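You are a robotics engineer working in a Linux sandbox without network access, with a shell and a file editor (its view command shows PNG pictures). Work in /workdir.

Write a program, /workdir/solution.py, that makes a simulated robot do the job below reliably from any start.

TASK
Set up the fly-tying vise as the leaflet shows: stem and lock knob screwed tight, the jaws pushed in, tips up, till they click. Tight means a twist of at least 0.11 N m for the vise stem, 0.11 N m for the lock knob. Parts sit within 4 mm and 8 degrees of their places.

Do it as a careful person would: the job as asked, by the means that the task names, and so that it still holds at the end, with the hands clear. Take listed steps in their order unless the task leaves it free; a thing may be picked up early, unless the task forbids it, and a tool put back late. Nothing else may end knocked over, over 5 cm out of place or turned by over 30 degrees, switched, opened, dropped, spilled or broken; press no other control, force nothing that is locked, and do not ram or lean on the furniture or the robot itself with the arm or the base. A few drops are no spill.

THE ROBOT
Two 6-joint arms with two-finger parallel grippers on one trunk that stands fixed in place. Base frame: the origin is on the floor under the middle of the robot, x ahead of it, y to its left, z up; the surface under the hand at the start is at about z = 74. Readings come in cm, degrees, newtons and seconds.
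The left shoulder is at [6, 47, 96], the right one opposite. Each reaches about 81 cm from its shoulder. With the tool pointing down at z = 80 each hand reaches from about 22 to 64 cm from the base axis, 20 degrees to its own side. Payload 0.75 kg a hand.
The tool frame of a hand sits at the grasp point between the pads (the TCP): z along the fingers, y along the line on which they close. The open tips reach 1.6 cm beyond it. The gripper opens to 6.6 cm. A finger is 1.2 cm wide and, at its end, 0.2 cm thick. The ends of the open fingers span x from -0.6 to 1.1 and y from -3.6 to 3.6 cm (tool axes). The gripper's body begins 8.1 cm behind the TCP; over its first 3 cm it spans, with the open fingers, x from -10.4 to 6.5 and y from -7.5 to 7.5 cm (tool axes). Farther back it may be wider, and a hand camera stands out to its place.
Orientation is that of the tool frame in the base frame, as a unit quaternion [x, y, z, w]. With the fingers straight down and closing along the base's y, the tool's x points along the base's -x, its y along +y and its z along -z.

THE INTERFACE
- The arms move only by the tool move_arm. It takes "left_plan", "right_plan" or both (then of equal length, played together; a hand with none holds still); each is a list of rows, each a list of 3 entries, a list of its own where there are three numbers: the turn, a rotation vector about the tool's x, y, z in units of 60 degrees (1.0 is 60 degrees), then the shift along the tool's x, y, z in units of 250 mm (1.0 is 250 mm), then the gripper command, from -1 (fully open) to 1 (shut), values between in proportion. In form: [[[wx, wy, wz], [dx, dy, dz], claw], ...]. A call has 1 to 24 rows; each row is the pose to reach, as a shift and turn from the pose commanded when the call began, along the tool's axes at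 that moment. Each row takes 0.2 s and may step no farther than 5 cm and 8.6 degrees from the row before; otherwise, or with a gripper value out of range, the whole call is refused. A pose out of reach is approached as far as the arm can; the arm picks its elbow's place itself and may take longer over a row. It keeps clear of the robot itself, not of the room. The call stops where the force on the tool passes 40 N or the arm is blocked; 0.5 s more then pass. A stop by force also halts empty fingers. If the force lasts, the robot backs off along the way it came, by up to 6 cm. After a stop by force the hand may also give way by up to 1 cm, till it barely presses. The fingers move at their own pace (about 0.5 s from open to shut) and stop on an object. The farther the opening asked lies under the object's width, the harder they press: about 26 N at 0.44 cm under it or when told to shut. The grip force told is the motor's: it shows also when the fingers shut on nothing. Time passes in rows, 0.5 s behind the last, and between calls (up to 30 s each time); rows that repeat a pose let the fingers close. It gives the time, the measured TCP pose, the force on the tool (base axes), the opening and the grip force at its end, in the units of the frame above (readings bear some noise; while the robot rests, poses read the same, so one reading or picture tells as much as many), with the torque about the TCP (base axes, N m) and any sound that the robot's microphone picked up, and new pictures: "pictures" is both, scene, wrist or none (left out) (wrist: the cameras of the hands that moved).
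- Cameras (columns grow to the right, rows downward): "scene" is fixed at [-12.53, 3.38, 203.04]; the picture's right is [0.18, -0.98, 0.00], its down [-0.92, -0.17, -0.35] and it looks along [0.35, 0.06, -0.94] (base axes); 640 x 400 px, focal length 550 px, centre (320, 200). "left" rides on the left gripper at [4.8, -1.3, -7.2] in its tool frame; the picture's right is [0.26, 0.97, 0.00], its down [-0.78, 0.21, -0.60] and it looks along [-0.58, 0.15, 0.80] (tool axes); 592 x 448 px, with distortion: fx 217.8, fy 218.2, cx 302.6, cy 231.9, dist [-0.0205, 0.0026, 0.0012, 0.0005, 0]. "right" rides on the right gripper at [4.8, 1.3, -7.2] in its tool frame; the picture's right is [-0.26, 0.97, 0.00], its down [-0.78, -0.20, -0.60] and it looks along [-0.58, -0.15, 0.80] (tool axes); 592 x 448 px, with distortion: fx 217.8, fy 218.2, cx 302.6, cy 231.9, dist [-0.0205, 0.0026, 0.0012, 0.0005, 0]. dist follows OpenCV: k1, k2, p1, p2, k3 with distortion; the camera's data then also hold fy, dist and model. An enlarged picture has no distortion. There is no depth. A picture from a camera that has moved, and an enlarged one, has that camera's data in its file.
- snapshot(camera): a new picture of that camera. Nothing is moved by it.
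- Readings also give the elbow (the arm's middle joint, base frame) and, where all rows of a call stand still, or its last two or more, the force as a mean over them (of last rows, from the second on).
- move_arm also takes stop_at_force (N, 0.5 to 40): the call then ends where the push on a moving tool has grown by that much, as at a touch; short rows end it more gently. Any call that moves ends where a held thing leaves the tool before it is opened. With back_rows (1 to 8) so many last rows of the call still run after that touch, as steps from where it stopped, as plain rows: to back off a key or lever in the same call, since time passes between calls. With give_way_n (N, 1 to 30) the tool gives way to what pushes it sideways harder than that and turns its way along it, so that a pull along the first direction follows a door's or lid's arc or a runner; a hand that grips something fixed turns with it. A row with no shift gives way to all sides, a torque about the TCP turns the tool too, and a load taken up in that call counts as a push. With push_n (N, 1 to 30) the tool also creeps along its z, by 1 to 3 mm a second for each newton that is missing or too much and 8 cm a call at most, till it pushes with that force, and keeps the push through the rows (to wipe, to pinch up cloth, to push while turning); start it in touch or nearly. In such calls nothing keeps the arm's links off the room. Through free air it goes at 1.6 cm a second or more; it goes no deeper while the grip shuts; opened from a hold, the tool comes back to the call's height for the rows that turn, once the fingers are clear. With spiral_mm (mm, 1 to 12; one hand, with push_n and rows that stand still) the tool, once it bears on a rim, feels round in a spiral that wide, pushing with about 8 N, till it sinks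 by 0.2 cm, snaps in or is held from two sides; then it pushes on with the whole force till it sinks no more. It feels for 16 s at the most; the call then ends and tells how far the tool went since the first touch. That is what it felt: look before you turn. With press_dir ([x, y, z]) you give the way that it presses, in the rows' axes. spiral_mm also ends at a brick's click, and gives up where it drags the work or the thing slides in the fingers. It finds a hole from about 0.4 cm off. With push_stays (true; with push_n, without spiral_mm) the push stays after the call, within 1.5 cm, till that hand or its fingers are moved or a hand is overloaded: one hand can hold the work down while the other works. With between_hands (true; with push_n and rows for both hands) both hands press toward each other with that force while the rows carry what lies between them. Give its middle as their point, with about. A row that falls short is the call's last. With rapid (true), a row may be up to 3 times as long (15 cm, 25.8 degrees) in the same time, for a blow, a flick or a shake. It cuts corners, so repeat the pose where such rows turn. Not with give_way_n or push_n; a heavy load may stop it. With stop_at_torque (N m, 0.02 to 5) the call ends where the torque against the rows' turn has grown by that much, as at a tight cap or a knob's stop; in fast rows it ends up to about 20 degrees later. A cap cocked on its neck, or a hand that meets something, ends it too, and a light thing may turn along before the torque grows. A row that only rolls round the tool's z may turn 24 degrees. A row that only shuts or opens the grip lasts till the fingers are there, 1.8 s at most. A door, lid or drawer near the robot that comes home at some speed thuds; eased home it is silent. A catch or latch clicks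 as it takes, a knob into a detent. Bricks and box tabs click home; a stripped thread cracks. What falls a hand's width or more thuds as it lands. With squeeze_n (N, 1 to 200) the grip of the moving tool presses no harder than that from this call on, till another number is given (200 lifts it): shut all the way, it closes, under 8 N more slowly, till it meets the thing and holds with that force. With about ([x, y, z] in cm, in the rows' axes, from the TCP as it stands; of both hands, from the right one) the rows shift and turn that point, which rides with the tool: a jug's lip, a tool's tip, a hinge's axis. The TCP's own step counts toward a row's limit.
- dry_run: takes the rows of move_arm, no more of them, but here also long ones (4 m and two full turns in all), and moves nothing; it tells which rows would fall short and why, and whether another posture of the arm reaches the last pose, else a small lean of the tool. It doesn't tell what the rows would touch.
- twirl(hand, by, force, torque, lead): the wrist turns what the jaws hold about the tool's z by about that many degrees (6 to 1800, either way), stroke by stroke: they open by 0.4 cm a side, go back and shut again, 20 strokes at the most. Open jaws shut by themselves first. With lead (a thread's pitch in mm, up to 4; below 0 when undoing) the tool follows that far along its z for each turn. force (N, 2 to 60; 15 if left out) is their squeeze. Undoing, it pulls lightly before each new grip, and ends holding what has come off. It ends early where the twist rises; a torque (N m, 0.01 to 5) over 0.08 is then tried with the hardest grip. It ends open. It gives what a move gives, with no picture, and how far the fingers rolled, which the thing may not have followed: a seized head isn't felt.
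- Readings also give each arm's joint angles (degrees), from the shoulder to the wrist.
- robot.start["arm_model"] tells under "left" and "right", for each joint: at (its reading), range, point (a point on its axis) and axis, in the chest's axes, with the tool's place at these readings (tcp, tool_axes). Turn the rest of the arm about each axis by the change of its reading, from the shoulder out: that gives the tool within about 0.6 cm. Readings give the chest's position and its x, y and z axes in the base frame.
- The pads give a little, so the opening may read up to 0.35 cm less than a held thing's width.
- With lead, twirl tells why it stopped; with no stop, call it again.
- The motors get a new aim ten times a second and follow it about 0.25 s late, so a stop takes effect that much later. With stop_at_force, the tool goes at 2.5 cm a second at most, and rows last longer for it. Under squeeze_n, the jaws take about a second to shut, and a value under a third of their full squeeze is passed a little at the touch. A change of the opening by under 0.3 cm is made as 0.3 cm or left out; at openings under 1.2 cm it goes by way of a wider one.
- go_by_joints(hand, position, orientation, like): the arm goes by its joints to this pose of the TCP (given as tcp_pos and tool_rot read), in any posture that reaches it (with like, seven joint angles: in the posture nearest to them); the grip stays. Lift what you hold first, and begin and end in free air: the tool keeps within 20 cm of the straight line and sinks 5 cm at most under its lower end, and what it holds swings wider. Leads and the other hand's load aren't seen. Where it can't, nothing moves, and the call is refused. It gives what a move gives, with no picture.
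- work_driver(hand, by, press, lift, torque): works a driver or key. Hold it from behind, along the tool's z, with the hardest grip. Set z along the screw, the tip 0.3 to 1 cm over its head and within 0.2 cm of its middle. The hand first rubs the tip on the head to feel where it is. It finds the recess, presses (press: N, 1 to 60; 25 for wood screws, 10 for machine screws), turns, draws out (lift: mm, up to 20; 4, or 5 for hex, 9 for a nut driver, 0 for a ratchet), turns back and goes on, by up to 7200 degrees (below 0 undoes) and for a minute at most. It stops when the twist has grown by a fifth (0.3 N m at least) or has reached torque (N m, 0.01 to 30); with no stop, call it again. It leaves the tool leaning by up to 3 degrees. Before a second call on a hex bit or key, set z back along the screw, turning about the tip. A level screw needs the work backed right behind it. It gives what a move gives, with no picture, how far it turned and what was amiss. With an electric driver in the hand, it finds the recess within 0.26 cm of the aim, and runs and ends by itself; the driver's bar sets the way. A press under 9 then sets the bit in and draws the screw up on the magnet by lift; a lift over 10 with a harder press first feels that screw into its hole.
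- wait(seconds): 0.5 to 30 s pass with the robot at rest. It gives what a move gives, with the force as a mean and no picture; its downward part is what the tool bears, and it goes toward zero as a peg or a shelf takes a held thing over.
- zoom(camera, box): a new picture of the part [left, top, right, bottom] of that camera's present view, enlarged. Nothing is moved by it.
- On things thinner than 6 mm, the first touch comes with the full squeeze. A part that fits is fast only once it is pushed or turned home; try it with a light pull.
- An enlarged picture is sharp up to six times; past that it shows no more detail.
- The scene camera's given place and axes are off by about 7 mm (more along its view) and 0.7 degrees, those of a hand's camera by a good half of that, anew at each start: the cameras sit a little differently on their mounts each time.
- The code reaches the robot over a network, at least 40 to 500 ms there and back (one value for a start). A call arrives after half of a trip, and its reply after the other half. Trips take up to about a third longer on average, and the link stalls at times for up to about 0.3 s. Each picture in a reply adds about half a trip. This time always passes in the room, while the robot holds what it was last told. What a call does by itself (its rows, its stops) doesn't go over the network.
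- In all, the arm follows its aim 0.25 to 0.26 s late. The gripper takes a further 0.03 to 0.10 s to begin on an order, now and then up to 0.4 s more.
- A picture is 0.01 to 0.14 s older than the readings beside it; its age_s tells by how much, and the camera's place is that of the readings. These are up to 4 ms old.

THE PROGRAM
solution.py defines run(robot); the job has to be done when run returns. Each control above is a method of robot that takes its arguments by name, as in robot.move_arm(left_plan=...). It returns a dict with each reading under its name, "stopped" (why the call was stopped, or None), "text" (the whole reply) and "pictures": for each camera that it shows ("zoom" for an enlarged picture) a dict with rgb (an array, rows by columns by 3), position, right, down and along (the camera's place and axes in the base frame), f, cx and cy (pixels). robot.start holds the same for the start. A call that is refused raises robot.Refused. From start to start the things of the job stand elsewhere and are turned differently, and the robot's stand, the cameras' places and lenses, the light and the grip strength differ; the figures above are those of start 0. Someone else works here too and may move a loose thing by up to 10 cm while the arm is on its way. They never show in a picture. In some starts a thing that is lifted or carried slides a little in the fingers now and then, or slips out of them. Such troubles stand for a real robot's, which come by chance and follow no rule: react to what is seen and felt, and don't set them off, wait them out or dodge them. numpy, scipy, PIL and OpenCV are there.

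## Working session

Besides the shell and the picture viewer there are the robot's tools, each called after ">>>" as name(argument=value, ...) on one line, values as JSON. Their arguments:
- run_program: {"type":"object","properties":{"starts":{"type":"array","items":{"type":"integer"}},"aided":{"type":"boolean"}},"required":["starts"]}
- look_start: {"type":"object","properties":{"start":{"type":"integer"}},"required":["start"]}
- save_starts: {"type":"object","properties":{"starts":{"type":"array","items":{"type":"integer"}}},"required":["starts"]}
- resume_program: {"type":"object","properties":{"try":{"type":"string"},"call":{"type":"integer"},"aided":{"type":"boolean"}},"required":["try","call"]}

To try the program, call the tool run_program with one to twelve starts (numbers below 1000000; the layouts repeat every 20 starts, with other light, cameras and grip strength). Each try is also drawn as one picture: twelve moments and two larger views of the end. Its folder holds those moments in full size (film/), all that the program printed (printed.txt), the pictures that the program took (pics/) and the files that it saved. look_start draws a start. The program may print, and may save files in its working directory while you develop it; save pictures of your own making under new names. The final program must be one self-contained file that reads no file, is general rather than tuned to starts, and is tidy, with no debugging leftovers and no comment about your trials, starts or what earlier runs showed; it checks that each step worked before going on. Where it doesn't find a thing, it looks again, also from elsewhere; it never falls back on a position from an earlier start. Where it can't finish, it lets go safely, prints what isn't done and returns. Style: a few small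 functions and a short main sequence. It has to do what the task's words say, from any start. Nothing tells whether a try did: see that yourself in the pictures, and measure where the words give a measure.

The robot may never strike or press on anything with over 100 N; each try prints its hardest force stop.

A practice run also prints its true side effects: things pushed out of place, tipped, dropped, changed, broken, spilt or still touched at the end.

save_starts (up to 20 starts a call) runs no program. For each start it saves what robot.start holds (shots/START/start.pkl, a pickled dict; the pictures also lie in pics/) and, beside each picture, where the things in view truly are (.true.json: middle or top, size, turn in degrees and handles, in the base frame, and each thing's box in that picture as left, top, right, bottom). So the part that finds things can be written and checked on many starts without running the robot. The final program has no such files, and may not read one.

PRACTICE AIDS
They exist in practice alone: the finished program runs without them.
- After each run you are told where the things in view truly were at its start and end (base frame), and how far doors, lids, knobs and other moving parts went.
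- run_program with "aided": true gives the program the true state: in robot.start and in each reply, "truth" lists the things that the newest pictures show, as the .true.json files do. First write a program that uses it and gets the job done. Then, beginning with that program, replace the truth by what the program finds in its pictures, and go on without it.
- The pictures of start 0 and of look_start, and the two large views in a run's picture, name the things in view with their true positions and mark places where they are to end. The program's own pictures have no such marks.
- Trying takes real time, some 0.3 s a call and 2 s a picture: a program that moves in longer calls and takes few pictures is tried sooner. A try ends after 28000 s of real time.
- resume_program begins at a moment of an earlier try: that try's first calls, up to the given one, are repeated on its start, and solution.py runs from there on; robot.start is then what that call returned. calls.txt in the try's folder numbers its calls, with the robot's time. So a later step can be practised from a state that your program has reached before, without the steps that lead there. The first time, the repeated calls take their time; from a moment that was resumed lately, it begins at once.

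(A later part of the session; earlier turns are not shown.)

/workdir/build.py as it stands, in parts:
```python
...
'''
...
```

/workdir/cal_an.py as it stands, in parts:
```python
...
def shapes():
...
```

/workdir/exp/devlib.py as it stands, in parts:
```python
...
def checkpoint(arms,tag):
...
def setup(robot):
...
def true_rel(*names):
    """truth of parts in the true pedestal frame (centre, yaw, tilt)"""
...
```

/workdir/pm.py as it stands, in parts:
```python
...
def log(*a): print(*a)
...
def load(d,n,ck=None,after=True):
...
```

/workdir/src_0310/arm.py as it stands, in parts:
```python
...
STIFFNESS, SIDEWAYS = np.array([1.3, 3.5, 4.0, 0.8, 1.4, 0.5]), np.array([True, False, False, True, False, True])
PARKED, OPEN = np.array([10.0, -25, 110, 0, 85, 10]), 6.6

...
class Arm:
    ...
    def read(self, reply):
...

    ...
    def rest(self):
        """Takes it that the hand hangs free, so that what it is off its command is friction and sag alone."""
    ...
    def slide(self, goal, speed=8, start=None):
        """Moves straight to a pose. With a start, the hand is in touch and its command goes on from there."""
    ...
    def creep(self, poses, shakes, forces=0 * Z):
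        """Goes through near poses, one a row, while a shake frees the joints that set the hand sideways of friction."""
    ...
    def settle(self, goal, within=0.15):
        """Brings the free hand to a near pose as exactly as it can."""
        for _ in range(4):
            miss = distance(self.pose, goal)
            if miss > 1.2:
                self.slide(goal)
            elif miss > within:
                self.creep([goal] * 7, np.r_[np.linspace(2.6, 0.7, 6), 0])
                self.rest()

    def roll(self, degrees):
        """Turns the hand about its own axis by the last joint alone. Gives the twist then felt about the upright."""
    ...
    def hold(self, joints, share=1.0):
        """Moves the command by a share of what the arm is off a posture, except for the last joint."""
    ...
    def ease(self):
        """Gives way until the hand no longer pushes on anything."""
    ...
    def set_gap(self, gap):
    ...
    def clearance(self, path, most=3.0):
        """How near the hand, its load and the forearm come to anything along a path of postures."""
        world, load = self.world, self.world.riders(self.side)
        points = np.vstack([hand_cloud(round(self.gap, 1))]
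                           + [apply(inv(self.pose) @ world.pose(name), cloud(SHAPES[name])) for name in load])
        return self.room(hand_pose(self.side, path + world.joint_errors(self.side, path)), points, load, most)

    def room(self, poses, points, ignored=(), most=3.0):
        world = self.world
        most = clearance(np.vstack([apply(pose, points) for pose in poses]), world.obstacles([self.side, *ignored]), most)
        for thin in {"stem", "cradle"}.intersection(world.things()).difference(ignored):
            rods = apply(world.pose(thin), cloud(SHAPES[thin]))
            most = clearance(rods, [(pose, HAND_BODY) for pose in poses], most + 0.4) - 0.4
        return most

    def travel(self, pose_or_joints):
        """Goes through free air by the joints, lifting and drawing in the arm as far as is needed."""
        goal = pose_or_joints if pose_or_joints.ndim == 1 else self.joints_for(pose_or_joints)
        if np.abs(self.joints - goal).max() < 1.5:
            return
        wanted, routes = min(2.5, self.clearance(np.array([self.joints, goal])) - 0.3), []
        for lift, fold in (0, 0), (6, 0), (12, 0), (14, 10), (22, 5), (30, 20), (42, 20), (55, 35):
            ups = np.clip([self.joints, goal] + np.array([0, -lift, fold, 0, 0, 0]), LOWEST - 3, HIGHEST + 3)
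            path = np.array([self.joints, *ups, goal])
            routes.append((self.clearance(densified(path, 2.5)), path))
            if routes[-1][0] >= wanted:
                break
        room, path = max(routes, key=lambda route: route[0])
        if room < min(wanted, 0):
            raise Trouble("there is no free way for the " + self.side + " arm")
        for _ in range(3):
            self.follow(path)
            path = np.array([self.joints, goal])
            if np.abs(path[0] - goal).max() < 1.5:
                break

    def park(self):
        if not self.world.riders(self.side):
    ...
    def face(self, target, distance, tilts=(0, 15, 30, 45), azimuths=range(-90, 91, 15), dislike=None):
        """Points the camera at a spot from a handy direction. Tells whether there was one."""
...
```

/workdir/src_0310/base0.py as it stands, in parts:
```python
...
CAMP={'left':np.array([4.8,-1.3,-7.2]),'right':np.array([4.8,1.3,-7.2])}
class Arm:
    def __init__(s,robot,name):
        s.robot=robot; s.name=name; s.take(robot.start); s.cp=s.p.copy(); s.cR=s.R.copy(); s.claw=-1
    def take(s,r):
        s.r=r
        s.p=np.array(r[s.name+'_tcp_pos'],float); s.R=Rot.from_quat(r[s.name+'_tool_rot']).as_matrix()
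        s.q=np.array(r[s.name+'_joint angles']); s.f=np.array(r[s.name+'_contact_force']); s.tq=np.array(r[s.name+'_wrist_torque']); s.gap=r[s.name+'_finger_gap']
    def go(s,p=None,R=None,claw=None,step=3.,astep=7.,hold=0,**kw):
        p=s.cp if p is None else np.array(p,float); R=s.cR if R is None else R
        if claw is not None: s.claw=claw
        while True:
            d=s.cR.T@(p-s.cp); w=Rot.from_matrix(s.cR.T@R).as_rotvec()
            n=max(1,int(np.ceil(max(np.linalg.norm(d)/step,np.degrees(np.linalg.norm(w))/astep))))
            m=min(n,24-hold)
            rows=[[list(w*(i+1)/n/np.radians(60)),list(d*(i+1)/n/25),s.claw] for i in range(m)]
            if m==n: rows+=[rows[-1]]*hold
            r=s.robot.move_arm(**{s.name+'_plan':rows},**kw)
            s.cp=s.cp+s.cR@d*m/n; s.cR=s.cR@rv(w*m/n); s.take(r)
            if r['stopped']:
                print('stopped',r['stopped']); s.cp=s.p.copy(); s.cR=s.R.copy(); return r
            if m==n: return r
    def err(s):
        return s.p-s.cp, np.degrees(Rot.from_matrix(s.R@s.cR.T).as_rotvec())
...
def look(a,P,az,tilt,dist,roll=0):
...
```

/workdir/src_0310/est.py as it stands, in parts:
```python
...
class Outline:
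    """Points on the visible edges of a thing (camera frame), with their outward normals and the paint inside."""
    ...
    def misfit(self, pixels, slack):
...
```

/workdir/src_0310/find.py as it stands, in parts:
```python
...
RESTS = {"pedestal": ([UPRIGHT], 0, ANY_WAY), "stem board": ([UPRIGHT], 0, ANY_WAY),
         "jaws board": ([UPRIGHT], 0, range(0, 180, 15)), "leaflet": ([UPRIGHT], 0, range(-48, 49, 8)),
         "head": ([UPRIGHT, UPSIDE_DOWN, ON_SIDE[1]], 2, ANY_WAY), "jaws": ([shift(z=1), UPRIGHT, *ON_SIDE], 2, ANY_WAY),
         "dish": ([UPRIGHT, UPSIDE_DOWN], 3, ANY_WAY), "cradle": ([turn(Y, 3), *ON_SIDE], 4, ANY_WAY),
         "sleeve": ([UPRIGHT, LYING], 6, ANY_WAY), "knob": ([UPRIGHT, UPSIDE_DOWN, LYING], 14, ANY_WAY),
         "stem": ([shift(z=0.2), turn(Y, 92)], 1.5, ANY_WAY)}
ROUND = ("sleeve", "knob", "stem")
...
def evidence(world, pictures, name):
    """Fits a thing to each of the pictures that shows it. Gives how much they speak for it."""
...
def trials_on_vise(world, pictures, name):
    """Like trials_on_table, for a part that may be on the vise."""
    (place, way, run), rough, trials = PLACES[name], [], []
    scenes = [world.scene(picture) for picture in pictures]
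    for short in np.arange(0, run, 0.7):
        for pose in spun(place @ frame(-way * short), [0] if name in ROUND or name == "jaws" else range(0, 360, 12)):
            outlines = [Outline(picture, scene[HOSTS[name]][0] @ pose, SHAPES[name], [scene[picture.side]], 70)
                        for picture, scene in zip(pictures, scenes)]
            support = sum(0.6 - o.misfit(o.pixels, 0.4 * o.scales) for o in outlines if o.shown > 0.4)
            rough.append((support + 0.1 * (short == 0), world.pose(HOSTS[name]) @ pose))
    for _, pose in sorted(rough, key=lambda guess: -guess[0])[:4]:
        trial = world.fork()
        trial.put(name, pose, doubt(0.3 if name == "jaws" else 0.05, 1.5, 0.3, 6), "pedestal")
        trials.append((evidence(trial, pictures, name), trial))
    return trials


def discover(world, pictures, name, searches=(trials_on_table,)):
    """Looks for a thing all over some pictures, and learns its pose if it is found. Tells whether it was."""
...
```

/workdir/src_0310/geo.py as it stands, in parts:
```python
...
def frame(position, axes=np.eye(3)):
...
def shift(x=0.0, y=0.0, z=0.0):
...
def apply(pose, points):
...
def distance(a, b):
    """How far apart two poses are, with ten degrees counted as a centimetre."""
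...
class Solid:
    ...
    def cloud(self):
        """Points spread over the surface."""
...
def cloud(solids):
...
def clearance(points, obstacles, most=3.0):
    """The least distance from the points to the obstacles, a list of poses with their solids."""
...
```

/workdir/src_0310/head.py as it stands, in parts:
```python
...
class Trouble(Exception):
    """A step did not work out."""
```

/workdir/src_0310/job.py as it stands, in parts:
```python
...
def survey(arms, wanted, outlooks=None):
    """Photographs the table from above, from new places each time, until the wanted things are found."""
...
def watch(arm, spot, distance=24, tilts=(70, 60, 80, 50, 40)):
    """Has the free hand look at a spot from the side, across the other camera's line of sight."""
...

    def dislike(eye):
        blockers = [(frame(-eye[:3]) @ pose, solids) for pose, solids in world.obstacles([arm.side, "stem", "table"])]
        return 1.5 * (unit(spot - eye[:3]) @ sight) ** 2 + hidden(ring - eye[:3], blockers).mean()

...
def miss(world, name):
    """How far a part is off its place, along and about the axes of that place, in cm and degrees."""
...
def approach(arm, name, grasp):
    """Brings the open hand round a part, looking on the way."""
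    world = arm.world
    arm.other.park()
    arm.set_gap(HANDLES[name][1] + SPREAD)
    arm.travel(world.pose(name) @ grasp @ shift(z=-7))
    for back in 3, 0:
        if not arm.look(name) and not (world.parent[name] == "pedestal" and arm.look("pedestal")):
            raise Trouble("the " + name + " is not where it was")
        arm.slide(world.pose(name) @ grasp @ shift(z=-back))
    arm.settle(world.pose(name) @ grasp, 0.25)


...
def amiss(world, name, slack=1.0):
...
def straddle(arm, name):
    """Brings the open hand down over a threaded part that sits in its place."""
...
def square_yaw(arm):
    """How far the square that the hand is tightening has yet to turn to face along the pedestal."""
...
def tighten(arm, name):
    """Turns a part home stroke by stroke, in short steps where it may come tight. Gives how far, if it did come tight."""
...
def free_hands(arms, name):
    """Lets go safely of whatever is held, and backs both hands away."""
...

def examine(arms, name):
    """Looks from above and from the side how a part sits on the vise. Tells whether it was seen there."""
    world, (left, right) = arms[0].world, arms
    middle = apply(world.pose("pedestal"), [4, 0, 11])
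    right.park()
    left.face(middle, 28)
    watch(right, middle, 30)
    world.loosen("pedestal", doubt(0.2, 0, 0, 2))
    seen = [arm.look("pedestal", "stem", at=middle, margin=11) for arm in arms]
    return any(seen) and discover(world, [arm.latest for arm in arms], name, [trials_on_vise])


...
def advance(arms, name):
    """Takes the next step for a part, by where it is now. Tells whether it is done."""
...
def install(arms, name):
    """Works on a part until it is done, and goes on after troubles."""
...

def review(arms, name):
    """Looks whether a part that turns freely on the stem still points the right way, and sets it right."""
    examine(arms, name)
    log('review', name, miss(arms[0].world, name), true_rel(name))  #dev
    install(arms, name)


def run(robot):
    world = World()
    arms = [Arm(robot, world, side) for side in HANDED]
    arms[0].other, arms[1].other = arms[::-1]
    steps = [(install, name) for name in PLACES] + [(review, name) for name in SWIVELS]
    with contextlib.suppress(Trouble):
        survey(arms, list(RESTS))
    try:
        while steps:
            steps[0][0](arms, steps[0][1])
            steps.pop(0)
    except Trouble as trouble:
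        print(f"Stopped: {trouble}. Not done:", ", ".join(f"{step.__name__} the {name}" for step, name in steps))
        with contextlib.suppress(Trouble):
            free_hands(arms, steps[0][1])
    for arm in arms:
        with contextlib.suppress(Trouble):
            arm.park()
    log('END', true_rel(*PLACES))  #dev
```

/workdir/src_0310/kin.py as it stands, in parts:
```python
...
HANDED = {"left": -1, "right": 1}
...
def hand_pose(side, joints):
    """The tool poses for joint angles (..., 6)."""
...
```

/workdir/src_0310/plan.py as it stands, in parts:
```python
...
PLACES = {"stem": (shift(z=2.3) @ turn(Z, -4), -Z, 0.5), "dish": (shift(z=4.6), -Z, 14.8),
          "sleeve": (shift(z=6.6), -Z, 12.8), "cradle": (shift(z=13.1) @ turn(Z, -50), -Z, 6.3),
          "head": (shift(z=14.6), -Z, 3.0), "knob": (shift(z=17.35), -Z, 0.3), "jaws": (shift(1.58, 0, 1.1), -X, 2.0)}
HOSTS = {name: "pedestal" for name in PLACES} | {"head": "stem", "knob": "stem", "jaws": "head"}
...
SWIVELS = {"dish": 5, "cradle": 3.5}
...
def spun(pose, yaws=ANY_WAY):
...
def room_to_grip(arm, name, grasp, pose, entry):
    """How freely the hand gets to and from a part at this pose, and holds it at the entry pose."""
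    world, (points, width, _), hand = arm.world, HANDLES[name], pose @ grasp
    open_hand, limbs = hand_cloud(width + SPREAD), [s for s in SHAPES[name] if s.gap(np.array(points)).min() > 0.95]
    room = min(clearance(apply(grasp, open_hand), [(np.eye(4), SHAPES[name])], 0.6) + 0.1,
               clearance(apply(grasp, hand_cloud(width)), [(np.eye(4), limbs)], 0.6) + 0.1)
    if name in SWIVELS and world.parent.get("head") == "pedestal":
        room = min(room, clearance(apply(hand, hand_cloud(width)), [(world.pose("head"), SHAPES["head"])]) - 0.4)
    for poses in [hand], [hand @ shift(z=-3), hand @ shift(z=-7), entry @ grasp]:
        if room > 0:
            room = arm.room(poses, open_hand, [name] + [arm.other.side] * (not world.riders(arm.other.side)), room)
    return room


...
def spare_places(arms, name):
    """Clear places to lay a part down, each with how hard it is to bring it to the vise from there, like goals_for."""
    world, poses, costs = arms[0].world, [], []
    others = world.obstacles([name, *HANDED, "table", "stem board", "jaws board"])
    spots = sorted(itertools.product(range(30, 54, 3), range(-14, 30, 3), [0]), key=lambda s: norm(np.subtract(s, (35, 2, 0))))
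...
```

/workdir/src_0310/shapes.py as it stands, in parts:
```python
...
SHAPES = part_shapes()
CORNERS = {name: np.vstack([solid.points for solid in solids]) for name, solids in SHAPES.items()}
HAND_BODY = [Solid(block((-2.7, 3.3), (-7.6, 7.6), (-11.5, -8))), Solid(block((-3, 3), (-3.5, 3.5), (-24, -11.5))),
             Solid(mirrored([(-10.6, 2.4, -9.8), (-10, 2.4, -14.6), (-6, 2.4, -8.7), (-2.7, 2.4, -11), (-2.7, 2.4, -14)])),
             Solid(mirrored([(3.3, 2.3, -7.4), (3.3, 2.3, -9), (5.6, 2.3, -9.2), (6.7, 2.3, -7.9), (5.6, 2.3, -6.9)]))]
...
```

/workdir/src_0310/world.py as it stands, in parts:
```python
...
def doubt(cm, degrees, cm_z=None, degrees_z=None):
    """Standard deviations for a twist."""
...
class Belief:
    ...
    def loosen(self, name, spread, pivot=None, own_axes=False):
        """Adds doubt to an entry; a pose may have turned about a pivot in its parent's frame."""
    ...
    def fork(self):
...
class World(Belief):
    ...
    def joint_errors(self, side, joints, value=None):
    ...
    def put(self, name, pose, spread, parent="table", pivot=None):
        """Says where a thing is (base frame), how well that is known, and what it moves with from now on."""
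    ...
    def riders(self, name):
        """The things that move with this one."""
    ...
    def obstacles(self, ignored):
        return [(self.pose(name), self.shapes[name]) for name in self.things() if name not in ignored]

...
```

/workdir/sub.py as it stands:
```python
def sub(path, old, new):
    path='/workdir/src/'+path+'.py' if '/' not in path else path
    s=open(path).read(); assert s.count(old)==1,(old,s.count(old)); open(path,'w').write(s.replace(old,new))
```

```bash
cd /workdir; export OMP_NUM_THREADS=1 OPENBLAS_NUM_THREADS=1; (timeout 500 python3 t_jaws.py $(seq 0 19) > /tmp/jaws_old.txt &  timeout 500 python3 t_plan.py $(seq 0 19) > /tmp/plan_old.txt; wait)
cat > /tmp/e.py <<'E'
import sys; sys.path.insert(0,'/workdir')
from sub import sub
sub('world','''        return [(self.pose(name), self.shapes[name]) for name in self.things() if name not in ignored]''',
'''        return {name: (self.pose(name), self.shapes[name]) for name in self.things() if name not in ignored}''')
sub('job','''        blockers = [(frame(-eye[:3]) @ pose, solids) for pose, solids in world.obstacles([arm.side, "stem", "table"])]
''','''        blockers = [(frame(-eye[:3]) @ pose, solids) for pose, solids in others]
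''')
sub('job','''
    def dislike(eye):''','''    others = world.obstacles([arm.side, "stem", "table"]).values()

    def dislike(eye):''')
sub('plan','''    others = world.obstacles([name, *HANDED, "table", "stem board", "jaws board"])''','''    others = world.obstacles([name, *HANDED, "table", "stem board", "jaws board"]).values()''')
sub('arm','''        return self.room(hand_pose(self.side, path + world.joint_errors(self.side, path)), points, load, most)

    def room(self, poses, points, ignored=(), most=3.0):
        world = self.world
        most = clearance(np.vstack([apply(pose, points) for pose in poses]), world.obstacles([self.side, *ignored]), most)
        for thin in {"stem", "cradle"}.intersection(world.things()).difference(ignored):
            rods = apply(world.pose(thin), cloud(SHAPES[thin]))
            most = clearance(rods, [(pose, HAND_BODY) for pose in poses], most + 0.4) - 0.4
        return most
''','''        poses = hand_pose(self.side, path + world.joint_errors(self.side, path))
        return room_among(world.obstacles([self.side, *load]), poses, points, most)
''')
sub('arm','''class Arm:''','''def room_among(things, poses, points, most):
    """How near some points that ride on a hand come to the things, and the thin things to the hand's body."""
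    most = clearance(np.vstack([apply(pose, points) for pose in poses]), things.values(), most)
    for pose, solids in [things[thin] for thin in ("stem", "cradle") if thin in things]:
        most = clearance(apply(pose, cloud(solids)), [(hand, HAND_BODY) for hand in poses], most + 0.4) - 0.4
    return most


class Arm:''')
sub('plan','''    for poses in [hand], [hand @ shift(z=-3), hand @ shift(z=-7), entry @ grasp]:
        if room > 0:
            room = arm.room(poses, open_hand, [name] + [arm.other.side] * (not world.riders(arm.other.side)), room)
    return room
''','''    others = world.obstacles([arm.side, name] + [arm.other.side] * (not world.riders(arm.other.side)))
    way_in = [hand @ shift(z=-back) for back in (2.5, 4.5, 7)]
    for things, poses in (others, [hand]), (others, [entry @ grasp]), (others | {name: (pose, SHAPES[name])}, way_in):
        if room > 0:
            room = room_among(things, poses, open_hand, room)
    return room
''')
sub('arm','''            if np.abs(path[0] - goal).max() < 1.5:
                break
''','''            if np.abs(path[0] - goal).max() < 1.5:
                break
            self.mind_touch()
''')
sub('arm','''            miss = distance(self.pose, goal)
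            if miss > 1.2:
''','''            miss = distance(self.pose, goal)
            if norm(self.force) > BUMP:
                return self.ease()
            if miss > 1.2:
''')
sub('arm','''            self.mind_touch()
''','''            if norm(self.force) > BUMP:
                raise Trouble("the " + self.side + " arm has run into something")
''')
sub('arm','''PARKED, OPEN = np.array([10.0, -25, 110, 0, 85, 10]), 6.6''','''PARKED, OPEN, BUMP = np.array([10.0, -25, 110, 0, 85, 10]), 6.6, 16''')
sub('find','''    for short in np.arange(0, run, 0.7):
        for pose in spun(place @ frame(-way * short), [0] if name in ROUND or name == "jaws" else range(0, 360, 12)):
            outlines = [Outline(picture, scene[HOSTS[name]][0] @ pose, SHAPES[name], [scene[picture.side]], 70)
                        for picture, scene in zip(pictures, scenes)]
            support = sum(0.6 - o.misfit(o.pixels, 0.4 * o.scales) for o in outlines if o.shown > 0.4)
''','''    yaws = [0] if name in ROUND or name == "jaws" else range(0, 360, 4 if name == "cradle" else 12)
    for short in np.arange(0, 0.1 if name in SWIVELS and "knob" in world.fastened else run, 0.7):
        for pose in spun(place @ frame(-way * short), yaws):
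            outlines = [Outline(picture, scene[HOSTS[name]][0] @ pose, SHAPES[name], [scene[picture.side]], 70)
                        for picture, scene in zip(pictures, scenes)]
            support = sum(0.6 - o.misfit(o.pixels, 0.4 * o.scales) for o in outlines if o.shown > 0.3)
''')
E
python3 /tmp/e.py
cat > t_b.py <<'E'
from pm import *
def ex(d,a,b,names):
    W,(L,R),p1=load(d,a); 
    W2,_,p2=load(d,b)
    # left picture: the left arm has not moved between the two
    for n in names:
        w=W2.fork(); t=time.time()
        print(d,n,discover(w,[p1,p2],n,[trials_on_vise]),miss(w,n),'%.0fs'%(time.time()-t))
ex('runs/034_start0',425,426,['cradle','dish'])
ex('runs/034_start4',505,506,['cradle','dish'])
E
timeout 300 python3 t_b.py
(timeout 500 python3 t_jaws.py $(seq 0 19) > /tmp/jaws_new.txt &  timeout 500 python3 t_plan.py $(seq 0 19) > /tmp/plan_new.txt; wait)
```

```text
Traceback (most recent call last):
  File "/workdir/t_b.py", line 9, in <module>
    ex('runs/034_start0',425,426,['cradle','dish'])
    ~~^^^^^^^^^^^^^^^^^^^^^^^^^^^^^^^^^^^^^^^^^^^^^
  File "/workdir/t_b.py", line 8, in ex
    print(d,n,discover(w,[p1,p2],n,[trials_on_vise]),miss(w,n),'%.0fs'%(time.time()-t))
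              ~~~~~~~~^^^^^^^^^^^^^^^^^^^^^^^^^^^^^^
  File "<string>", line 802, in discover
NameError: name 'log' is not defined
```

```bash
cd /workdir; export OMP_NUM_THREADS=1 OPENBLAS_NUM_THREADS=1; sed -i "1s/.*/exec(open('\/workdir\/dev1.py').read())/" pm.py; sed -i "1s/.*/exec(open('\/workdir\/pm.py').read())/" t_b.py; timeout 300 python3 t_b.py; paste -d'\n' /tmp/jaws_old.txt /tmp/jaws_new.txt | cut -d'|' -f1 | cut -c1-120;  diff <(sed 's/ [0-9]*s$//' /tmp/plan_old.txt) <(sed 's/ [0-9]*s$//' /tmp/plan_new.txt) | cut -c1-250
```

```text
discover cradle [0.03, -0.28, -0.12, -0.31] ('pedestal', array([ 45.12,  16.32,  87.04,  -1.78,   0.17, 116.56])) 
runs/034_start0 cradle False [-0.03 -0.03  0.06 -1.02  1.96 -0.26] 1s
discover dish [0.51, 0.5, -0.02, -0.41] ('pedestal', array([  45.1 ,   16.35,   78.55,   -0.14,    1.83, -176.65])) 
runs/034_start0 dish True [-0.03 -0.03 -0.04 -1.19 -0.02 -3.54] 1s
discover cradle [0.12, 0.11, 0.1, 0.11] ('pedestal', array([36.92,  5.77, 87.35,  0.01,  2.45,  7.82])) 
runs/034_start4 cradle False [-0.01 -0.05 -0.01 -0.63  2.15 17.14] 1s
discover dish [0.31, 0.34, 0.29, -0.34] ('pedestal', array([ 36.98,   5.78,  78.67,   0.1 ,   0.4 , -10.62])) 
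runs/034_start4 dish True [ 0.02 -0.04  0.03  0.06  0.41  1.06] 1s
0 rL 50 rR 74 aL -136 aR 128 l1.1 t-12 max 26 N; sl r3.0 t75 12N cr r3.2 t-90 12N he - pe - 
0 rL 50 rR 74 aL -136 aR 128 l1.1 t-12 max 26 N; sl r3.0 t75 12N cr r3.2 t-90 12N he - pe - 
1 rL 50 rR 66 aL 129 aR 23 l1.0 t12 max 24 N; sl r1.3 t66 32N cr r1.5 t90 27N he r1.7 t-50 32N pe r4.4 t-50 30N 
1 rL 50 rR 66 aL 129 aR 23 l1.0 t12 max 24 N; sl r1.3 t66 32N cr r1.5 t90 27N he r1.5 t-42 30N pe r4.4 t-50 30N 
2 rL 54 rR 62 aL 41 aR -67 l1.6 t-12 max 23 N; sl r1.2 t75 15N cr r2.0 t-90 15N he - pe r5.6 t58 15N 
2 rL 54 rR 62 aL 41 aR -67 l1.6 t-12 max 23 N; sl r1.2 t75 15N cr r2.0 t-90 15N he - pe r5.6 t58 15N 
3 rL 50 rR 74 aL -72 aR -169 l1.1 t-12 max 19 N; sl r4.7 t75 46N cr r4.7 t-90 55N he r2.6 t-90 54N pe - 
3 rL 50 rR 74 aL -72 aR -169 l1.1 t-12 max 19 N; sl r4.7 t75 46N cr r4.7 t-90 55N he r2.6 t-90 54N pe - 
4 rL 52 rR 61 aL 40 aR -73 l1.4 t-12 max 25 N; sl r1.1 t66 15N cr r1.7 t-90 14N he - pe r6.4 t58 15N 
4 rL 52 rR 61 aL 40 aR -73 l1.4 t-12 max 25 N; sl r1.1 t66 15N cr r1.9 t90 15N he - pe r6.4 t58 15N 
5 rL 56 rR 73 aL -142 aR 125 l1.1 t12 max 26 N; sl r2.4 t75 12N cr r2.7 t75 12N he - pe - 
5 rL 56 rR 73 aL -142 aR 125 l1.1 t12 max 26 N; sl r2.4 t75 12N cr r2.7 t75 12N he - pe - 
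6 rL 52 rR 67 aL -148 aR 108 l1.0 t12 max 33 N; sl r1.3 t58 12N cr r1.5 t75 13N he - pe r6.1 t58 12N 
6 rL 52 rR 67 aL -148 aR 108 l1.0 t12 max 33 N; sl r1.3 t58 12N cr r1.5 t75 13N he - pe r6.1 t58 12N 
7 rL 48 rR 75 aL -153 aR 110 l1.0 t12 max 41 N; sl r3.0 t75 10N cr r3.2 t75 10N he - pe - 
7 rL 48 rR 75 aL -153 aR 110 l1.0 t12 max 41 N; sl r3.0 t75 10N cr r3.2 t75 10N he - pe - 
8 rL 52 rR 59 aL 88 aR -28 l1.1 t-12 max 17 N; sl r0.9 t66 27N cr r1.8 t75 35N he - pe r3.7 t-50 27N 
8 rL 52 rR 59 aL 88 aR -28 l1.1 t-12 max 17 N; sl r0.9 t66 27N cr r1.8 t75 35N he - pe r3.7 t-50 27N 
9 rL 59 rR 76 aL 142 aR 54 l1.1 t12 max 23 N; sl r4.1 t58 12N cr r3.8 t-75 11N he - pe - 
9 rL 59 rR 76 aL 142 aR 54 l1.1 t12 max 23 N; sl r4.1 t58 12N cr r3.8 t-75 11N he - pe - 
10 rL 59 rR 76 aL -157 aR 115 l1.1 t12 max 35 N; sl r3.7 t75 11N cr r3.2 t75 10N he - pe - 
10 rL 59 rR 76 aL -157 aR 115 l1.1 t12 max 35 N; sl r3.7 t75 11N cr r3.2 t75 10N he - pe - 
11 rL 55 rR 68 aL -100 aR 161 l1.3 t0 max 15 N; sl r1.8 t-75 31N cr r2.7 t-90 31N he r2.8 t90 38N pe - 
11 rL 55 rR 68 aL -100 aR 161 l1.3 t0 max 15 N; sl r1.8 t-75 31N cr r2.7 t-90 31N he r2.8 t90 38N pe - 
12 rL 47 rR 69 aL 38 aR -69 l1.1 t12 max 29 N; sl r1.7 t66 12N cr r2.2 t90 12N he - pe r6.5 t58 12N 
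12 rL 47 rR 69 aL 38 aR -69 l1.1 t12 max 29 N; sl r1.7 t66 12N cr r2.2 t90 12N he - pe r6.5 t58 12N 
13 rL 40 rR 72 aL -35 aR -146 l1.0 t12 max 38 N; sl r4.0 t75 20N cr r3.4 t90 18N he r2.4 t-90 20N pe - 
13 rL 40 rR 72 aL -35 aR -146 l1.0 t12 max 38 N; sl r4.0 t75 20N cr r4.8 t90 20N he r2.4 t-90 20N pe - 
14 rL 53 rR 69 aL 70 aR -29 l1.2 t-12 max 17 N; sl r1.7 t66 21N cr r2.3 t-90 23N he - pe r5.0 t-50 20N 
14 rL 53 rR 69 aL 70 aR -29 l1.2 t-12 max 17 N; sl r1.7 t66 21N cr r2.3 t-90 23N he - pe r5.0 t-50 20N 
15 rL 55 rR 67 aL -165 aR 94 l1.0 t12 max 50 N; sl r1.3 t58 12N cr r1.3 t75 12N he - pe r4.4 t-50 12N 
15 rL 55 rR 67 aL -165 aR 94 l1.0 t12 max 50 N; sl r1.3 t58 12N cr r1.3 t75 12N he - pe r4.4 t-50 12N 
16 rL 55 rR 74 aL -122 aR 145 l1.1 t12 max 19 N; sl r2.7 t75 17N cr r3.3 t-90 17N he r3.8 t90 18N pe - 
16 rL 55 rR 74 aL -122 aR 145 l1.1 t12 max 19 N; sl r2.6 t75 16N cr r3.3 t-90 17N he r3.8 t90 18N pe - 
17 rL 41 rR 68 aL 52 aR -65 l1.0 t-12 max 30 N; sl r1.8 t66 12N cr r2.9 t75 13N he - pe r7.5 t58 13N 
17 rL 41 rR 68 aL 52 aR -65 l1.0 t-12 max 30 N; sl r1.8 t66 12N cr r2.9 t75 13N he - pe r7.5 t58 13N 
18 rL 56 rR 58 aL 57 aR -54 l1.9 t-24 max 17 N; sl r1.4 t-75 18N cr r1.9 t90 21N he - pe r4.9 t-50 19N 
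18 rL 56 rR 58 aL 57 aR -54 l1.9 t-24 max 17 N; sl r1.4 t-75 18N cr r1.9 t90 21N he - pe r4.9 t-50 19N 
19 rL 49 rR 69 aL 135 aR 31 l1.0 t12 max 28 N; sl r1.7 t66 22N cr r1.7 t75 20N he r1.9 t-50 22N pe r5.0 t-50 19N 
19 rL 49 rR 69 aL 135 aR 31 l1.0 t12 max 28 N; sl r1.7 t66 22N cr r1.7 t75 20N he r1.9 t-50 22N pe r5.0 t-50 19N 
9c9
< 8 rL 52 rR 59 aL 88 aR -28 stem l5.2 t75/r0.9 t34 | dish l2.1 t-42 +0/-/again l1.1 t50/again r1.0 t58 | sleeve l1.6 t34/r0.8 t34 | cradle l0.9 t-12/- | head l2.1 t24/r1.3 t24 | knob l1.6 t12/r1.4 t24 | jaws l1.1 t-12/-
---
> 8 rL 52 rR 59 aL 88 aR -28 stem l5.2 t75/r0.9 t34 | dish l2.1 t-42 +0/-/again l1.1 t50/again r1.0 t58 | sleeve l1.6 t34/r0.8 t34 | cradle l0.9 t-12/- | head l2.1 t24/r1.3 t24 | knob l1.6 t24/r1.4 t24 | jaws l1.1 t-12/-
18c18
< 17 rL 41 rR 68 aL 52 aR -65 stem l1.3 t34/r1.4 t42 | dish l2.0 t-42 +0/-/again l1.6 t50/again r2.9 t50 | sleeve l0.7 t34/r1.5 t42 | cradle l0.9 t-12/- | head l1.1 t0/- | knob l1.9 t34/r1.6 t-50 | jaws l1.0 t-12/-
---
> 17 rL 41 rR 68 aL 52 aR -65 stem l1.3 t34/r1.4 t42 | dish l2.0 t-42 +0/-/again l4.1 t50/again r3.1 t50 | sleeve l0.7 t34/r1.5 t42 | cradle l0.9 t-12/- | head l1.1 t0/- | knob l1.9 t34/r1.6 t-50 | jaws l1.0 t-12/-
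```

```bash
cd /workdir; export OMP_NUM_THREADS=1 OPENBLAS_NUM_THREADS=1; cat > t_b.py <<'E'
exec(open('/workdir/pm.py').read())
def ex(d,a,b,true):
    W,(L,R),p1=load(d,a); 
    W2,_,p2=load(d,b)
    yaws=np.arange(-180,180,2)
    for slack in 0.1,0.2,0.4:
      res=[]
      for p in p1,p2:
        sc=W2.scene(p); eye=sc['pedestal'][0]; others=[v for k,v in sc.items() if k!='cradle']
        r=[]
        for pose in spun(PLACES['cradle'][0],yaws):
            o=Outline(p,eye@pose,SHAPES['cradle'][1:],others,100)
            r.append((o.shown, o.misfit(o.pixels,slack*o.scales) if len(o.points) else 1))
        r=np.array(r); res.append(r)
        k=np.argsort(r[:,1]+(r[:,0]<0.2))[:6]
        print(d,p.side,slack,'true',true,'median %.2f'%np.median(r[:,1]),[(int(yaws[i]),round(float(r[i,0]),2),round(float(r[i,1]),2)) for i in k])
ex('runs/034_start0',425,426,-20)
ex('runs/034_start0',419,420,-20)
ex('runs/034_start4',505,506,70)
E
timeout 300 python3 t_b.py
```

```text
runs/034_start0 left 0.1 true -20 median 0.96 [(-20, 0.96, 0.39), (156, 0.34, 0.5), (-54, 0.6, 0.52), (-52, 0.71, 0.53), (-58, 0.37, 0.56), (-56, 0.42, 0.6)]
runs/034_start0 right 0.1 true -20 median 0.79 [(74, 1.0, 0.64), (78, 1.0, 0.65), (72, 1.0, 0.65), (76, 1.0, 0.66), (70, 1.0, 0.66), (68, 1.0, 0.67)]
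runs/034_start0 left 0.2 true -20 median 0.92 [(-20, 0.96, 0.25), (156, 0.34, 0.36), (-54, 0.6, 0.42), (-58, 0.37, 0.42), (-52, 0.71, 0.43), (-56, 0.42, 0.46)]
runs/034_start0 right 0.2 true -20 median 0.71 [(76, 1.0, 0.53), (74, 1.0, 0.53), (72, 1.0, 0.54), (70, 1.0, 0.55), (78, 1.0, 0.55), (144, 0.8, 0.56)]
runs/034_start0 left 0.4 true -20 median 0.84 [(-20, 0.96, 0.15), (156, 0.34, 0.23), (-58, 0.37, 0.26), (-54, 0.6, 0.28), (-60, 0.37, 0.28), (-52, 0.71, 0.3)]
runs/034_start0 right 0.4 true -20 median 0.57 [(-20, 0.85, 0.36), (144, 0.8, 0.38), (-22, 0.85, 0.39), (74, 1.0, 0.39), (76, 1.0, 0.39), (142, 0.81, 0.4)]
runs/034_start0 left 0.1 true -20 median 0.96 [(-20, 0.97, 0.38), (-54, 0.49, 0.54), (154, 0.42, 0.55), (-52, 0.65, 0.55), (-56, 0.36, 0.55), (-18, 0.96, 0.56)]
runs/034_start0 right 0.1 true -20 median 0.79 [(-20, 0.87, 0.62), (66, 1.0, 0.64), (50, 1.0, 0.66), (68, 1.0, 0.66), (64, 1.0, 0.66), (140, 0.75, 0.67)]
runs/034_start0 left 0.2 true -20 median 0.93 [(-20, 0.97, 0.25), (154, 0.42, 0.41), (156, 0.23, 0.41), (-56, 0.36, 0.42), (-54, 0.49, 0.42), (-60, 0.37, 0.43)]
runs/034_start0 right 0.2 true -20 median 0.71 [(-20, 0.87, 0.5), (66, 1.0, 0.53), (140, 0.75, 0.54), (64, 1.0, 0.55), (68, 1.0, 0.55), (142, 0.76, 0.57)]
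runs/034_start0 left 0.4 true -20 median 0.85 [(-20, 0.97, 0.15), (154, 0.42, 0.24), (156, 0.23, 0.26), (-60, 0.37, 0.26), (-56, 0.36, 0.27), (152, 0.54, 0.28)]
runs/034_start0 right 0.4 true -20 median 0.59 [(-20, 0.87, 0.34), (142, 0.76, 0.38), (140, 0.75, 0.39), (-22, 0.85, 0.41), (-18, 0.88, 0.41), (66, 1.0, 0.41)]
runs/034_start4 left 0.1 true 70 median 0.97 [(70, 0.59, 0.27), (68, 0.55, 0.47), (72, 0.59, 0.62), (66, 0.53, 0.76), (-128, 0.35, 0.79), (38, 0.23, 0.8)]
runs/034_start4 right 0.1 true 70 median 0.70 [(-54, 0.58, 0.44), (-66, 0.56, 0.45), (-52, 0.59, 0.45), (-68, 0.58, 0.45), (-50, 0.61, 0.45), (-64, 0.57, 0.46)]
runs/034_start4 left 0.2 true 70 median 0.95 [(70, 0.59, 0.17), (68, 0.55, 0.36), (72, 0.59, 0.51), (66, 0.53, 0.68), (38, 0.23, 0.72), (-128, 0.35, 0.72)]
runs/034_start4 right 0.2 true 70 median 0.59 [(-54, 0.58, 0.3), (-52, 0.59, 0.31), (-66, 0.56, 0.32), (-50, 0.61, 0.32), (-68, 0.58, 0.33), (-56, 0.57, 0.33)]
runs/034_start4 left 0.4 true 70 median 0.90 [(70, 0.59, 0.1), (68, 0.55, 0.22), (72, 0.59, 0.32), (66, 0.53, 0.52), (38, 0.23, 0.58), (-20, 0.86, 0.61)]
runs/034_start4 right 0.4 true 70 median 0.43 [(-66, 0.56, 0.18), (-54, 0.58, 0.18), (-52, 0.59, 0.19), (-68, 0.58, 0.19), (-64, 0.57, 0.19), (-58, 0.58, 0.19)]
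```

```bash
cd /workdir; export OMP_NUM_THREADS=1 OPENBLAS_NUM_THREADS=1; cat > /tmp/e.py <<'E'
import sys; sys.path.insert(0,'/workdir')
from sub import sub
sub('find','''4 if name == "cradle" else 12)''','''2 if name == "cradle" else 10)''')
sub('find','''            outlines = [Outline(picture, scene[HOSTS[name]][0] @ pose, SHAPES[name], [scene[picture.side]], 70)
                        for picture, scene in zip(pictures, scenes)]
            support = sum(0.6 - o.misfit(o.pixels, 0.4 * o.scales) for o in outlines if o.shown > 0.3)
            rough.append((support + 0.1 * (short == 0), world.pose(HOSTS[name]) @ pose))
    for _, pose in sorted(rough, key=lambda guess: -guess[0])[:4]:
        trial = world.fork()
        trial.put(name, pose, doubt(0.3 if name == "jaws" else 0.05, 1.5, 0.3, 6), "pedestal")
        trials.append((evidence(trial, pictures, name), trial))
''','''            outlines = [Outline(picture, scene[HOSTS[name]][0] @ pose, SHAPES[name], scene.values(), 70)
                        for picture, scene in zip(pictures, scenes)]
            support = sum(o.shown * (0.6 - o.misfit(o.pixels, 0.3 * o.scales)) for o in outlines if o.shown > 0.1)
            rough.append((support + 0.03 * (short == 0), world.pose(HOSTS[name]) @ pose))
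    for support, pose in sorted(rough, key=lambda guess: -guess[0])[:4]:
        trial = world.fork()
        trial.put(name, pose, doubt(0.3 if name == "jaws" else 0.05, 1.5, 0.3, step / 2), "pedestal")
        trials.append((evidence(trial, pictures, name) + (name == "cradle") * support / 2, trial))
''')
sub('find','''    yaws = [0] if name in ROUND or name == "jaws" else range(0, 360, 2 if name == "cradle" else 10)
''','''    step = 2 if name == "cradle" else 10
    yaws = [0] if name in ROUND or name == "jaws" else range(0, 360, step)
''')
sub('job','''def examine(arms, name):
    """Looks from above and from the side how a part sits on the vise. Tells whether it was seen there."""
    world, (left, right) = arms[0].world, arms
    middle = apply(world.pose("pedestal"), [4, 0, 11])
    right.park()
    left.face(middle, 28)
    watch(right, middle, 30)
    world.loosen("pedestal", doubt(0.2, 0, 0, 2))
    seen = [arm.look("pedestal", "stem", at=middle, margin=11) for arm in arms]
    return any(seen) and discover(world, [arm.latest for arm in arms], name, [trials_on_vise])
''','''def examine(arms, *names):
    """Looks from above and aslant, if need be from several places, how parts sit on the vise. Tells whether all do."""
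    world = arms[0].world
    for (above, aslant), spot in (arms, [3, -3, 12]), (arms[::-1], [2, 0, 12]), (arms, [-2, 3, 12]):
        middle = apply(world.pose("pedestal"), spot)
        aslant.park()
        above.face(middle, 31)
        watch(aslant, middle, 31, (42, 50, 34, 60))
        world.loosen("pedestal", doubt(0.2, 0, 0, 2))
        seen = [arm.look("pedestal", "stem", at=middle, margin=13) for arm in arms]
        if any(seen) and all([discover(world, [arm.latest for arm in arms], name, [trials_on_vise]) for name in names]):
            return True
    return False
''')
sub('job','''def review(arms, name):
    """Looks whether a part that turns freely on the stem still points the right way, and sets it right."""
    examine(arms, name)
    log('review', name, miss(arms[0].world, name), true_rel(name))  #dev
    install(arms, name)
''','''def review(arms):
    """Looks whether the parts that turn freely on the stem still point the right way, and sets them right."""
    for _ in range(5):
        seen = examine(arms, *SWIVELS)
        log('review', seen, [miss(arms[0].world, name) for name in SWIVELS], true_rel(*SWIVELS))  #dev
        wrong = [name for name in SWIVELS if amiss(arms[0].world, name)]
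        if seen and not wrong:
            return
        for name in wrong:
            install(arms, name)
    raise Trouble("the dish and the cradle are not seen to point the right way")
''')
sub('job','''    steps = [(install, name) for name in PLACES] + [(review, name) for name in SWIVELS]
    with contextlib.suppress(Trouble):
        survey(arms, list(RESTS))
    try:
        while steps:
            steps[0][0](arms, steps[0][1])
            steps.pop(0)
    except Trouble as trouble:
        print(f"Stopped: {trouble}. Not done:", ", ".join(f"{step.__name__} the {name}" for step, name in steps))
        with contextlib.suppress(Trouble):
            free_hands(arms, steps[0][1])
''','''    with contextlib.suppress(Trouble):
        survey(arms, list(RESTS))
    to_do = list(PLACES)
    try:
        for name in PLACES:
            install(arms, name)
            to_do.remove(name)
        review(arms)
    except Trouble as trouble:
        print(f"Stopped: {trouble}. Not done: {', '.join(to_do) or 'setting the dish and the cradle straight'}.")
        with contextlib.suppress(Trouble):
            free_hands(arms, (to_do or ["cradle"])[0])
''')
sub('job','''        if not arm.look(name) and not (world.parent[name] == "pedestal" and arm.look("pedestal")):
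            raise Trouble("the " + name + " is not where it was")
        arm.slide(''','''        if not arm.look(name) and not (world.parent[name] == "pedestal" and arm.look("pedestal")):
            raise Trouble("the " + name + " is not where it was")
        buried = world.pose("table")[2, 3] - apply(world.pose(name), CORNERS[name])[:, 2].min()
        world.value[name] = shift(z=max(buried - 0.1, 0)) @ world.value[name]
        arm.slide(''')
E
python3 /tmp/e.py
cat > t_b.py <<'E'
exec(open('/workdir/pm.py').read())
def ex(d,a,b,names):
    W,(L,R),p1=load(d,a); 
    W2,_,p2=load(d,b)
    for n in names:
        w=W2.fork(); t=time.time()
        print(d,n,discover(w,[p1,p2],n,[trials_on_vise]),miss(w,n),'%.0fs'%(time.time()-t))
ex('runs/034_start0',425,426,['cradle','dish'])
ex('runs/034_start0',419,420,['cradle','dish'])
ex('runs/034_start4',505,506,['cradle','dish'])
ex('runs/034_start4',140,141,['dish','cradle','sleeve'])
ex('runs/034_start4',429,430,['jaws','cradle','knob','head'])
ex('runs/034_start4',457,458,['jaws','cradle'])
E
timeout 300 python3 t_b.py
```

```text
discover cradle [0.33, 0.11, 0.07, 0.23] ('pedestal', array([ 45.12,  16.31,  87.04,  -1.76,   0.17, 116.59])) 
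runs/034_start0 cradle True [ -0.06  -0.05  -0.05  -0.41   1.43 -20.31] 2s
discover dish [0.5, 0.5, 0.45, -0.22] ('pedestal', array([  45.11,   16.36,   78.56,   -0.14,    1.72, -176.58])) 
runs/034_start0 dish True [-0.03 -0.03 -0.03 -1.12 -0.03 -3.48] 1s
discover cradle [0.46, 0.31, 0.18, 0.32] ('pedestal', array([ 45.16,  16.41,  87.  ,  -2.4 ,   0.05, 116.59])) 
runs/034_start0 cradle True [ -0.03  -0.02  -0.08  -0.7    1.89 -20.39] 2s
discover dish [0.5, 0.49, 0.44, -0.39] ('pedestal', array([  45.13,   16.39,   78.55,    0.68,    1.08, -176.63])) 
runs/034_start0 dish True [-0.01  0.   -0.02 -0.67  0.48 -3.54] 1s
discover cradle [0.39, 0.36, 0.31, 0.25] ('pedestal', array([36.92,  5.77, 87.35,  0.07,  2.46,  7.82])) 
runs/034_start4 cradle True [ 0.03 -0.02  0.21 -1.28  2.28 69.61] 2s
discover dish [0.32, 0.34, 0.28, -0.35] ('pedestal', array([ 36.98,   5.78,  78.67,   0.1 ,   0.4 , -10.62])) 
runs/034_start4 dish True [ 0.02 -0.04  0.03  0.06  0.4   1.07] 1s
discover dish [0.74, 0.74, 0.73, 0.73] ('pedestal', array([ 37.06,   5.64,  78.61,   0.41,   2.18, -12.01])) 
runs/034_start4 dish True [-0.04  0.01  0.04  0.18  2.2   0.  ] 5s
discover cradle [-0.22, -0.11, -0.24, -0.11] ('pedestal', array([ 37.1 ,   5.61,  91.98,  -0.  ,  -0.  , 165.99])) 
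runs/034_start4 cradle False [ -12.16   11.43  -12.32   -0.18    0.29 -178.58] 9s
discover sleeve [-0.14, -0.13, -0.12, -0.18] ('pedestal', array([ 37.1 ,   5.61,  93.18,   0.  ,  -0.  , -12.02])) 
runs/034_start4 sleeve False [ -7.1  -11.93  -5.79  -1.82  89.77   0.02] 0s
discover jaws [0.29, 0.33, 0.3] ('pedestal', array([ 38.8 ,   4.95,  91.52,  -0.61,   1.92, -12.64])) 
runs/034_start4 jaws True [ 0.29 -0.    0.05 -1.41  1.53  2.58] 1s
discover cradle [0.4, 0.36, 0.36, -0.02] ('pedestal', array([ 36.94,   5.33,  87.14,   1.32,   1.97, -49.21])) 
runs/034_start4 cradle True [ 0.02 -0.05  0.02  0.11  2.3  12.62] 2s
discover knob [0.31] ('pedestal', array([ 36.98,   5.27,  92.45,  -2.3 ,  -1.22, -14.89])) 
runs/034_start4 knob True [ 0.04 -0.1  -0.58 -2.11 -1.37 -0.02] 0s
discover head [0.28, 0.28, 0.26, 0.27] ('pedestal', array([ 36.98,   5.23,  90.33,  -1.19,  -0.23, -11.05])) 
runs/034_start4 head True [ 0.05 -0.14  0.07 -1.06 -0.28  5.72] 2s
discover jaws [0.3, 0.26, -0.16] ('pedestal', array([ 38.88,   5.08,  91.4 ,  -1.67,   0.68, -12.13])) 
runs/034_start4 jaws True [ 0.24 -0.12 -0.08 -1.82  0.14 -0.34] 1s
discover cradle [0.45, 0.46, 0.23, 0.22] ('pedestal', array([37.04,  5.55, 87.08, -1.95,  2.12,  8.58])) 
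runs/034_start4 cradle True [-0.01 -0.07 -0.05 -2.94  0.87 70.35] 2s
```

```bash
cd /workdir; cat > exp/reseat.py <<'E'
def see(arm,tag):
    arm.robot.snapshot(camera='left')
    log(tag,'hand yaw %.1f'%(square_yaw(arm)-3),'z %.2f'%arm.pose[2,3],'gap',arm.gap,arm.force,true_rel('stem'))
def unscrew(arm,free):
    sign,posture=HANDED[arm.side],arm.joints
    idle=np.median([arm.roll(d) for d in (30,-10,-10,-10)][1:])
    arm.set_gap(0); turned=0
    for _ in range(40):
        if sign*arm.aim[5]<-110:
            arm.set_gap(2.2); arm.roll(270); arm.hold(posture,0.7); arm.set_gap(0)
        step=min(125+sign*arm.aim[5],max(free-turned,8))
        twist=arm.roll(-step)-idle; turned+=step
        log('unturn %.0f twist %.2f gap %.2f'%(turned,twist,arm.gap))
        if turned>300 and twist<-0.09 or turned>free+130: break
    return turned
def run(robot):
    arms=setup(robot); W=arms[0].world; L=arms[0]
    survey(arms,list(RESTS))
    for _ in range(4):
        if W.parent['stem']!='pedestal': advance(arms,'stem')
    straddle(L,'stem'); see(L,'IN'); home=L.joints
    L.set_gap(0); see(L,'gripped')
    for k in range(4): log('back twist %.2f'%L.roll(-4))
    see(L,'turned back'); L.roll(16); L.set_gap(2.4); L.rest(); see(L,'forth')
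    for k in range(2):
        checkpoint(arms,'t%d'%k)
        tighten(L,'stem'); see(L,'TIGHT')
        unscrew(L,1400); see(L,'STOP')
        here=L.pose
        L.creep([here]*4,[1,1,1,0],6*Z); see(L,'pulled 6')
        L.creep([shift(z=0.2)@here]*4,[1,1,1,0],6*Z); see(L,'pulled 6+2mm')
        up=L.pose
        log('twist %.2f'%L.roll(-10)); see(L,'turned in the air')
        L.creep([shift(z=(here-up)[2,3])@L.pose]*4,[1,1,1,0],-3*Z); see(L,'down')
        L.set_gap(2.4); L.rest(); L.hold(home,1); see(L,'REIN')
    tighten(L,'stem'); see(L,'TIGHT')
E
python3 build.py dev exp/reseat.py 900
```

```text
(no output)
```

>>> run_program(starts=[20,19], aided=true)

```text
start 20: the program ran to its end; ended at 308 s after 186 calls; force stops 0; side effects: none; picture: runs/035_start20/film.png
truly, at the start (base frame, cm): vise pedestal middle [41.8, 15.5, 75.4], turned 6.0 degrees; clippings dish middle [31.7, 41.0, 75.8], turned -59.0 degrees; spacer sleeve middle [45.4, 0.1, 74.9], turned 92.0 degrees; bobbin cradle middle [43.2, 32.5, 76.5], turned -161.0 degrees; rotary head middle [30.9, -1.3, 75.9], turned 76.0 degrees; vise stem middle [38.0, -9.5, 83.8], turned -90.0 degrees; lock knob middle [37.4, -19.4, 74.7], turned 163.0 degrees; vise jaws middle [38.3, 42.2, 77.2], turned 98.0 degrees; vise stem board middle [34.0, -4.5, 75.0], turned -90.0 degrees; leaflet middle [62.1, 16.3, 87.3], turned -88.0 degrees; vise jaws board middle [32.8, 39.6, 74.9], turned -59.0 degrees
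truly, at the end (base frame, cm): vise pedestal middle [41.8, 15.6, 75.4], turned 7.0 degrees; clippings dish middle [31.7, 41.0, 75.8], turned -59.0 degrees; spacer sleeve middle [45.4, 0.1, 74.9], turned 92.0 degrees; bobbin cradle middle [43.2, 32.5, 76.5], turned -161.0 degrees; rotary head middle [30.8, -1.3, 75.9], turned 86.0 degrees; vise stem middle [35.9, 23.1, 76.0], turned -99.0 degrees; lock knob middle [37.4, -19.4, 74.7], turned 163.0 degrees; vise jaws middle [38.3, 42.2, 77.2], turned 114.0 degrees; leaflet middle [62.1, 16.3, 87.3], turned -88.0 degrees; vise stem board middle [34.0, -4.5, 75.0], turned -90.0 degrees; vise jaws board middle [32.8, 39.6, 74.9], turned -59.0 degrees
Traceback (most recent call last):
  File "solution.py", line 1917, in run
    try: _run(Logged(robot))
         ~~~~^^^^^^^^^^^^^^^
  File "solution.py", line 1902, in run
    tighten(L,'stem'); see(L,'TIGHT')
    ~~~~~~~^^^^^^^^^^
  File "solution.py", line 1637, in tighten
    raise Trouble("the grip on the " + name + " missed")
<run_path>.Trouble: the grip on the stem missed
wall 245 cpu 36

start 19: the program ran to its end; ended at 416 s after 250 calls; force stops 0; side effects: none; picture: runs/035_start19/film.png
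truly, at the start (base frame, cm): vise pedestal middle [41.1, 16.8, 75.4], turned -89.0 degrees; clippings dish middle [40.3, 41.9, 75.8], turned -105.0 degrees; spacer sleeve middle [29.8, 1.6, 77.2], turned 3.0 degrees; bobbin cradle middle [34.1, 41.8, 77.2], turned -105.0 degrees; rotary head middle [41.2, -1.5, 75.9], turned 59.0 degrees; vise stem middle [45.1, -11.6, 83.8], turned -110.0 degrees; lock knob middle [33.5, -11.4, 75.5], turned -157.0 degrees; vise jaws middle [45.7, 38.0, 77.2], turned 66.0 degrees; vise stem board middle [43.0, -5.5, 75.0], turned -110.0 degrees; vise jaws board middle [40.0, 40.1, 74.9], turned -105.0 degrees; leaflet middle [65.9, 25.0, 87.3], turned -88.0 degrees
truly, at the end (base frame, cm): vise pedestal middle [42.3, 14.6, 75.4], turned -80.0 degrees; clippings dish middle [40.3, 41.9, 75.8], turned -105.0 degrees; spacer sleeve middle [29.8, 1.6, 77.2], turned 3.0 degrees; bobbin cradle middle [34.1, 41.8, 77.2], turned -105.0 degrees; rotary head middle [41.2, -1.5, 75.9], turned 70.0 degrees; vise stem middle [43.0, 10.6, 84.9], turned -125.0 degrees; lock knob middle [33.5, -11.4, 75.5], turned -157.0 degrees; vise jaws middle [45.7, 38.0, 77.2], turned 66.0 degrees; vise stem board middle [43.0, -5.5, 75.0], turned -110.0 degrees; leaflet middle [65.9, 25.0, 87.3], turned -88.0 degrees; vise jaws board middle [40.0, 40.1, 74.9], turned -105.0 degrees
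Traceback (most recent call last):
  File "solution.py", line 1917, in run
    try: _run(Logged(robot))
         ~~~~^^^^^^^^^^^^^^^
  File "solution.py", line 1902, in run
    tighten(L,'stem'); see(L,'TIGHT')
    ~~~~~~~^^^^^^^^^^
  File "solution.py", line 1641, in tighten
    raise Trouble("the " + name + " does not come tight")
<run_path>.Trouble: the stem does not come tight
wall 288 cpu 34
```

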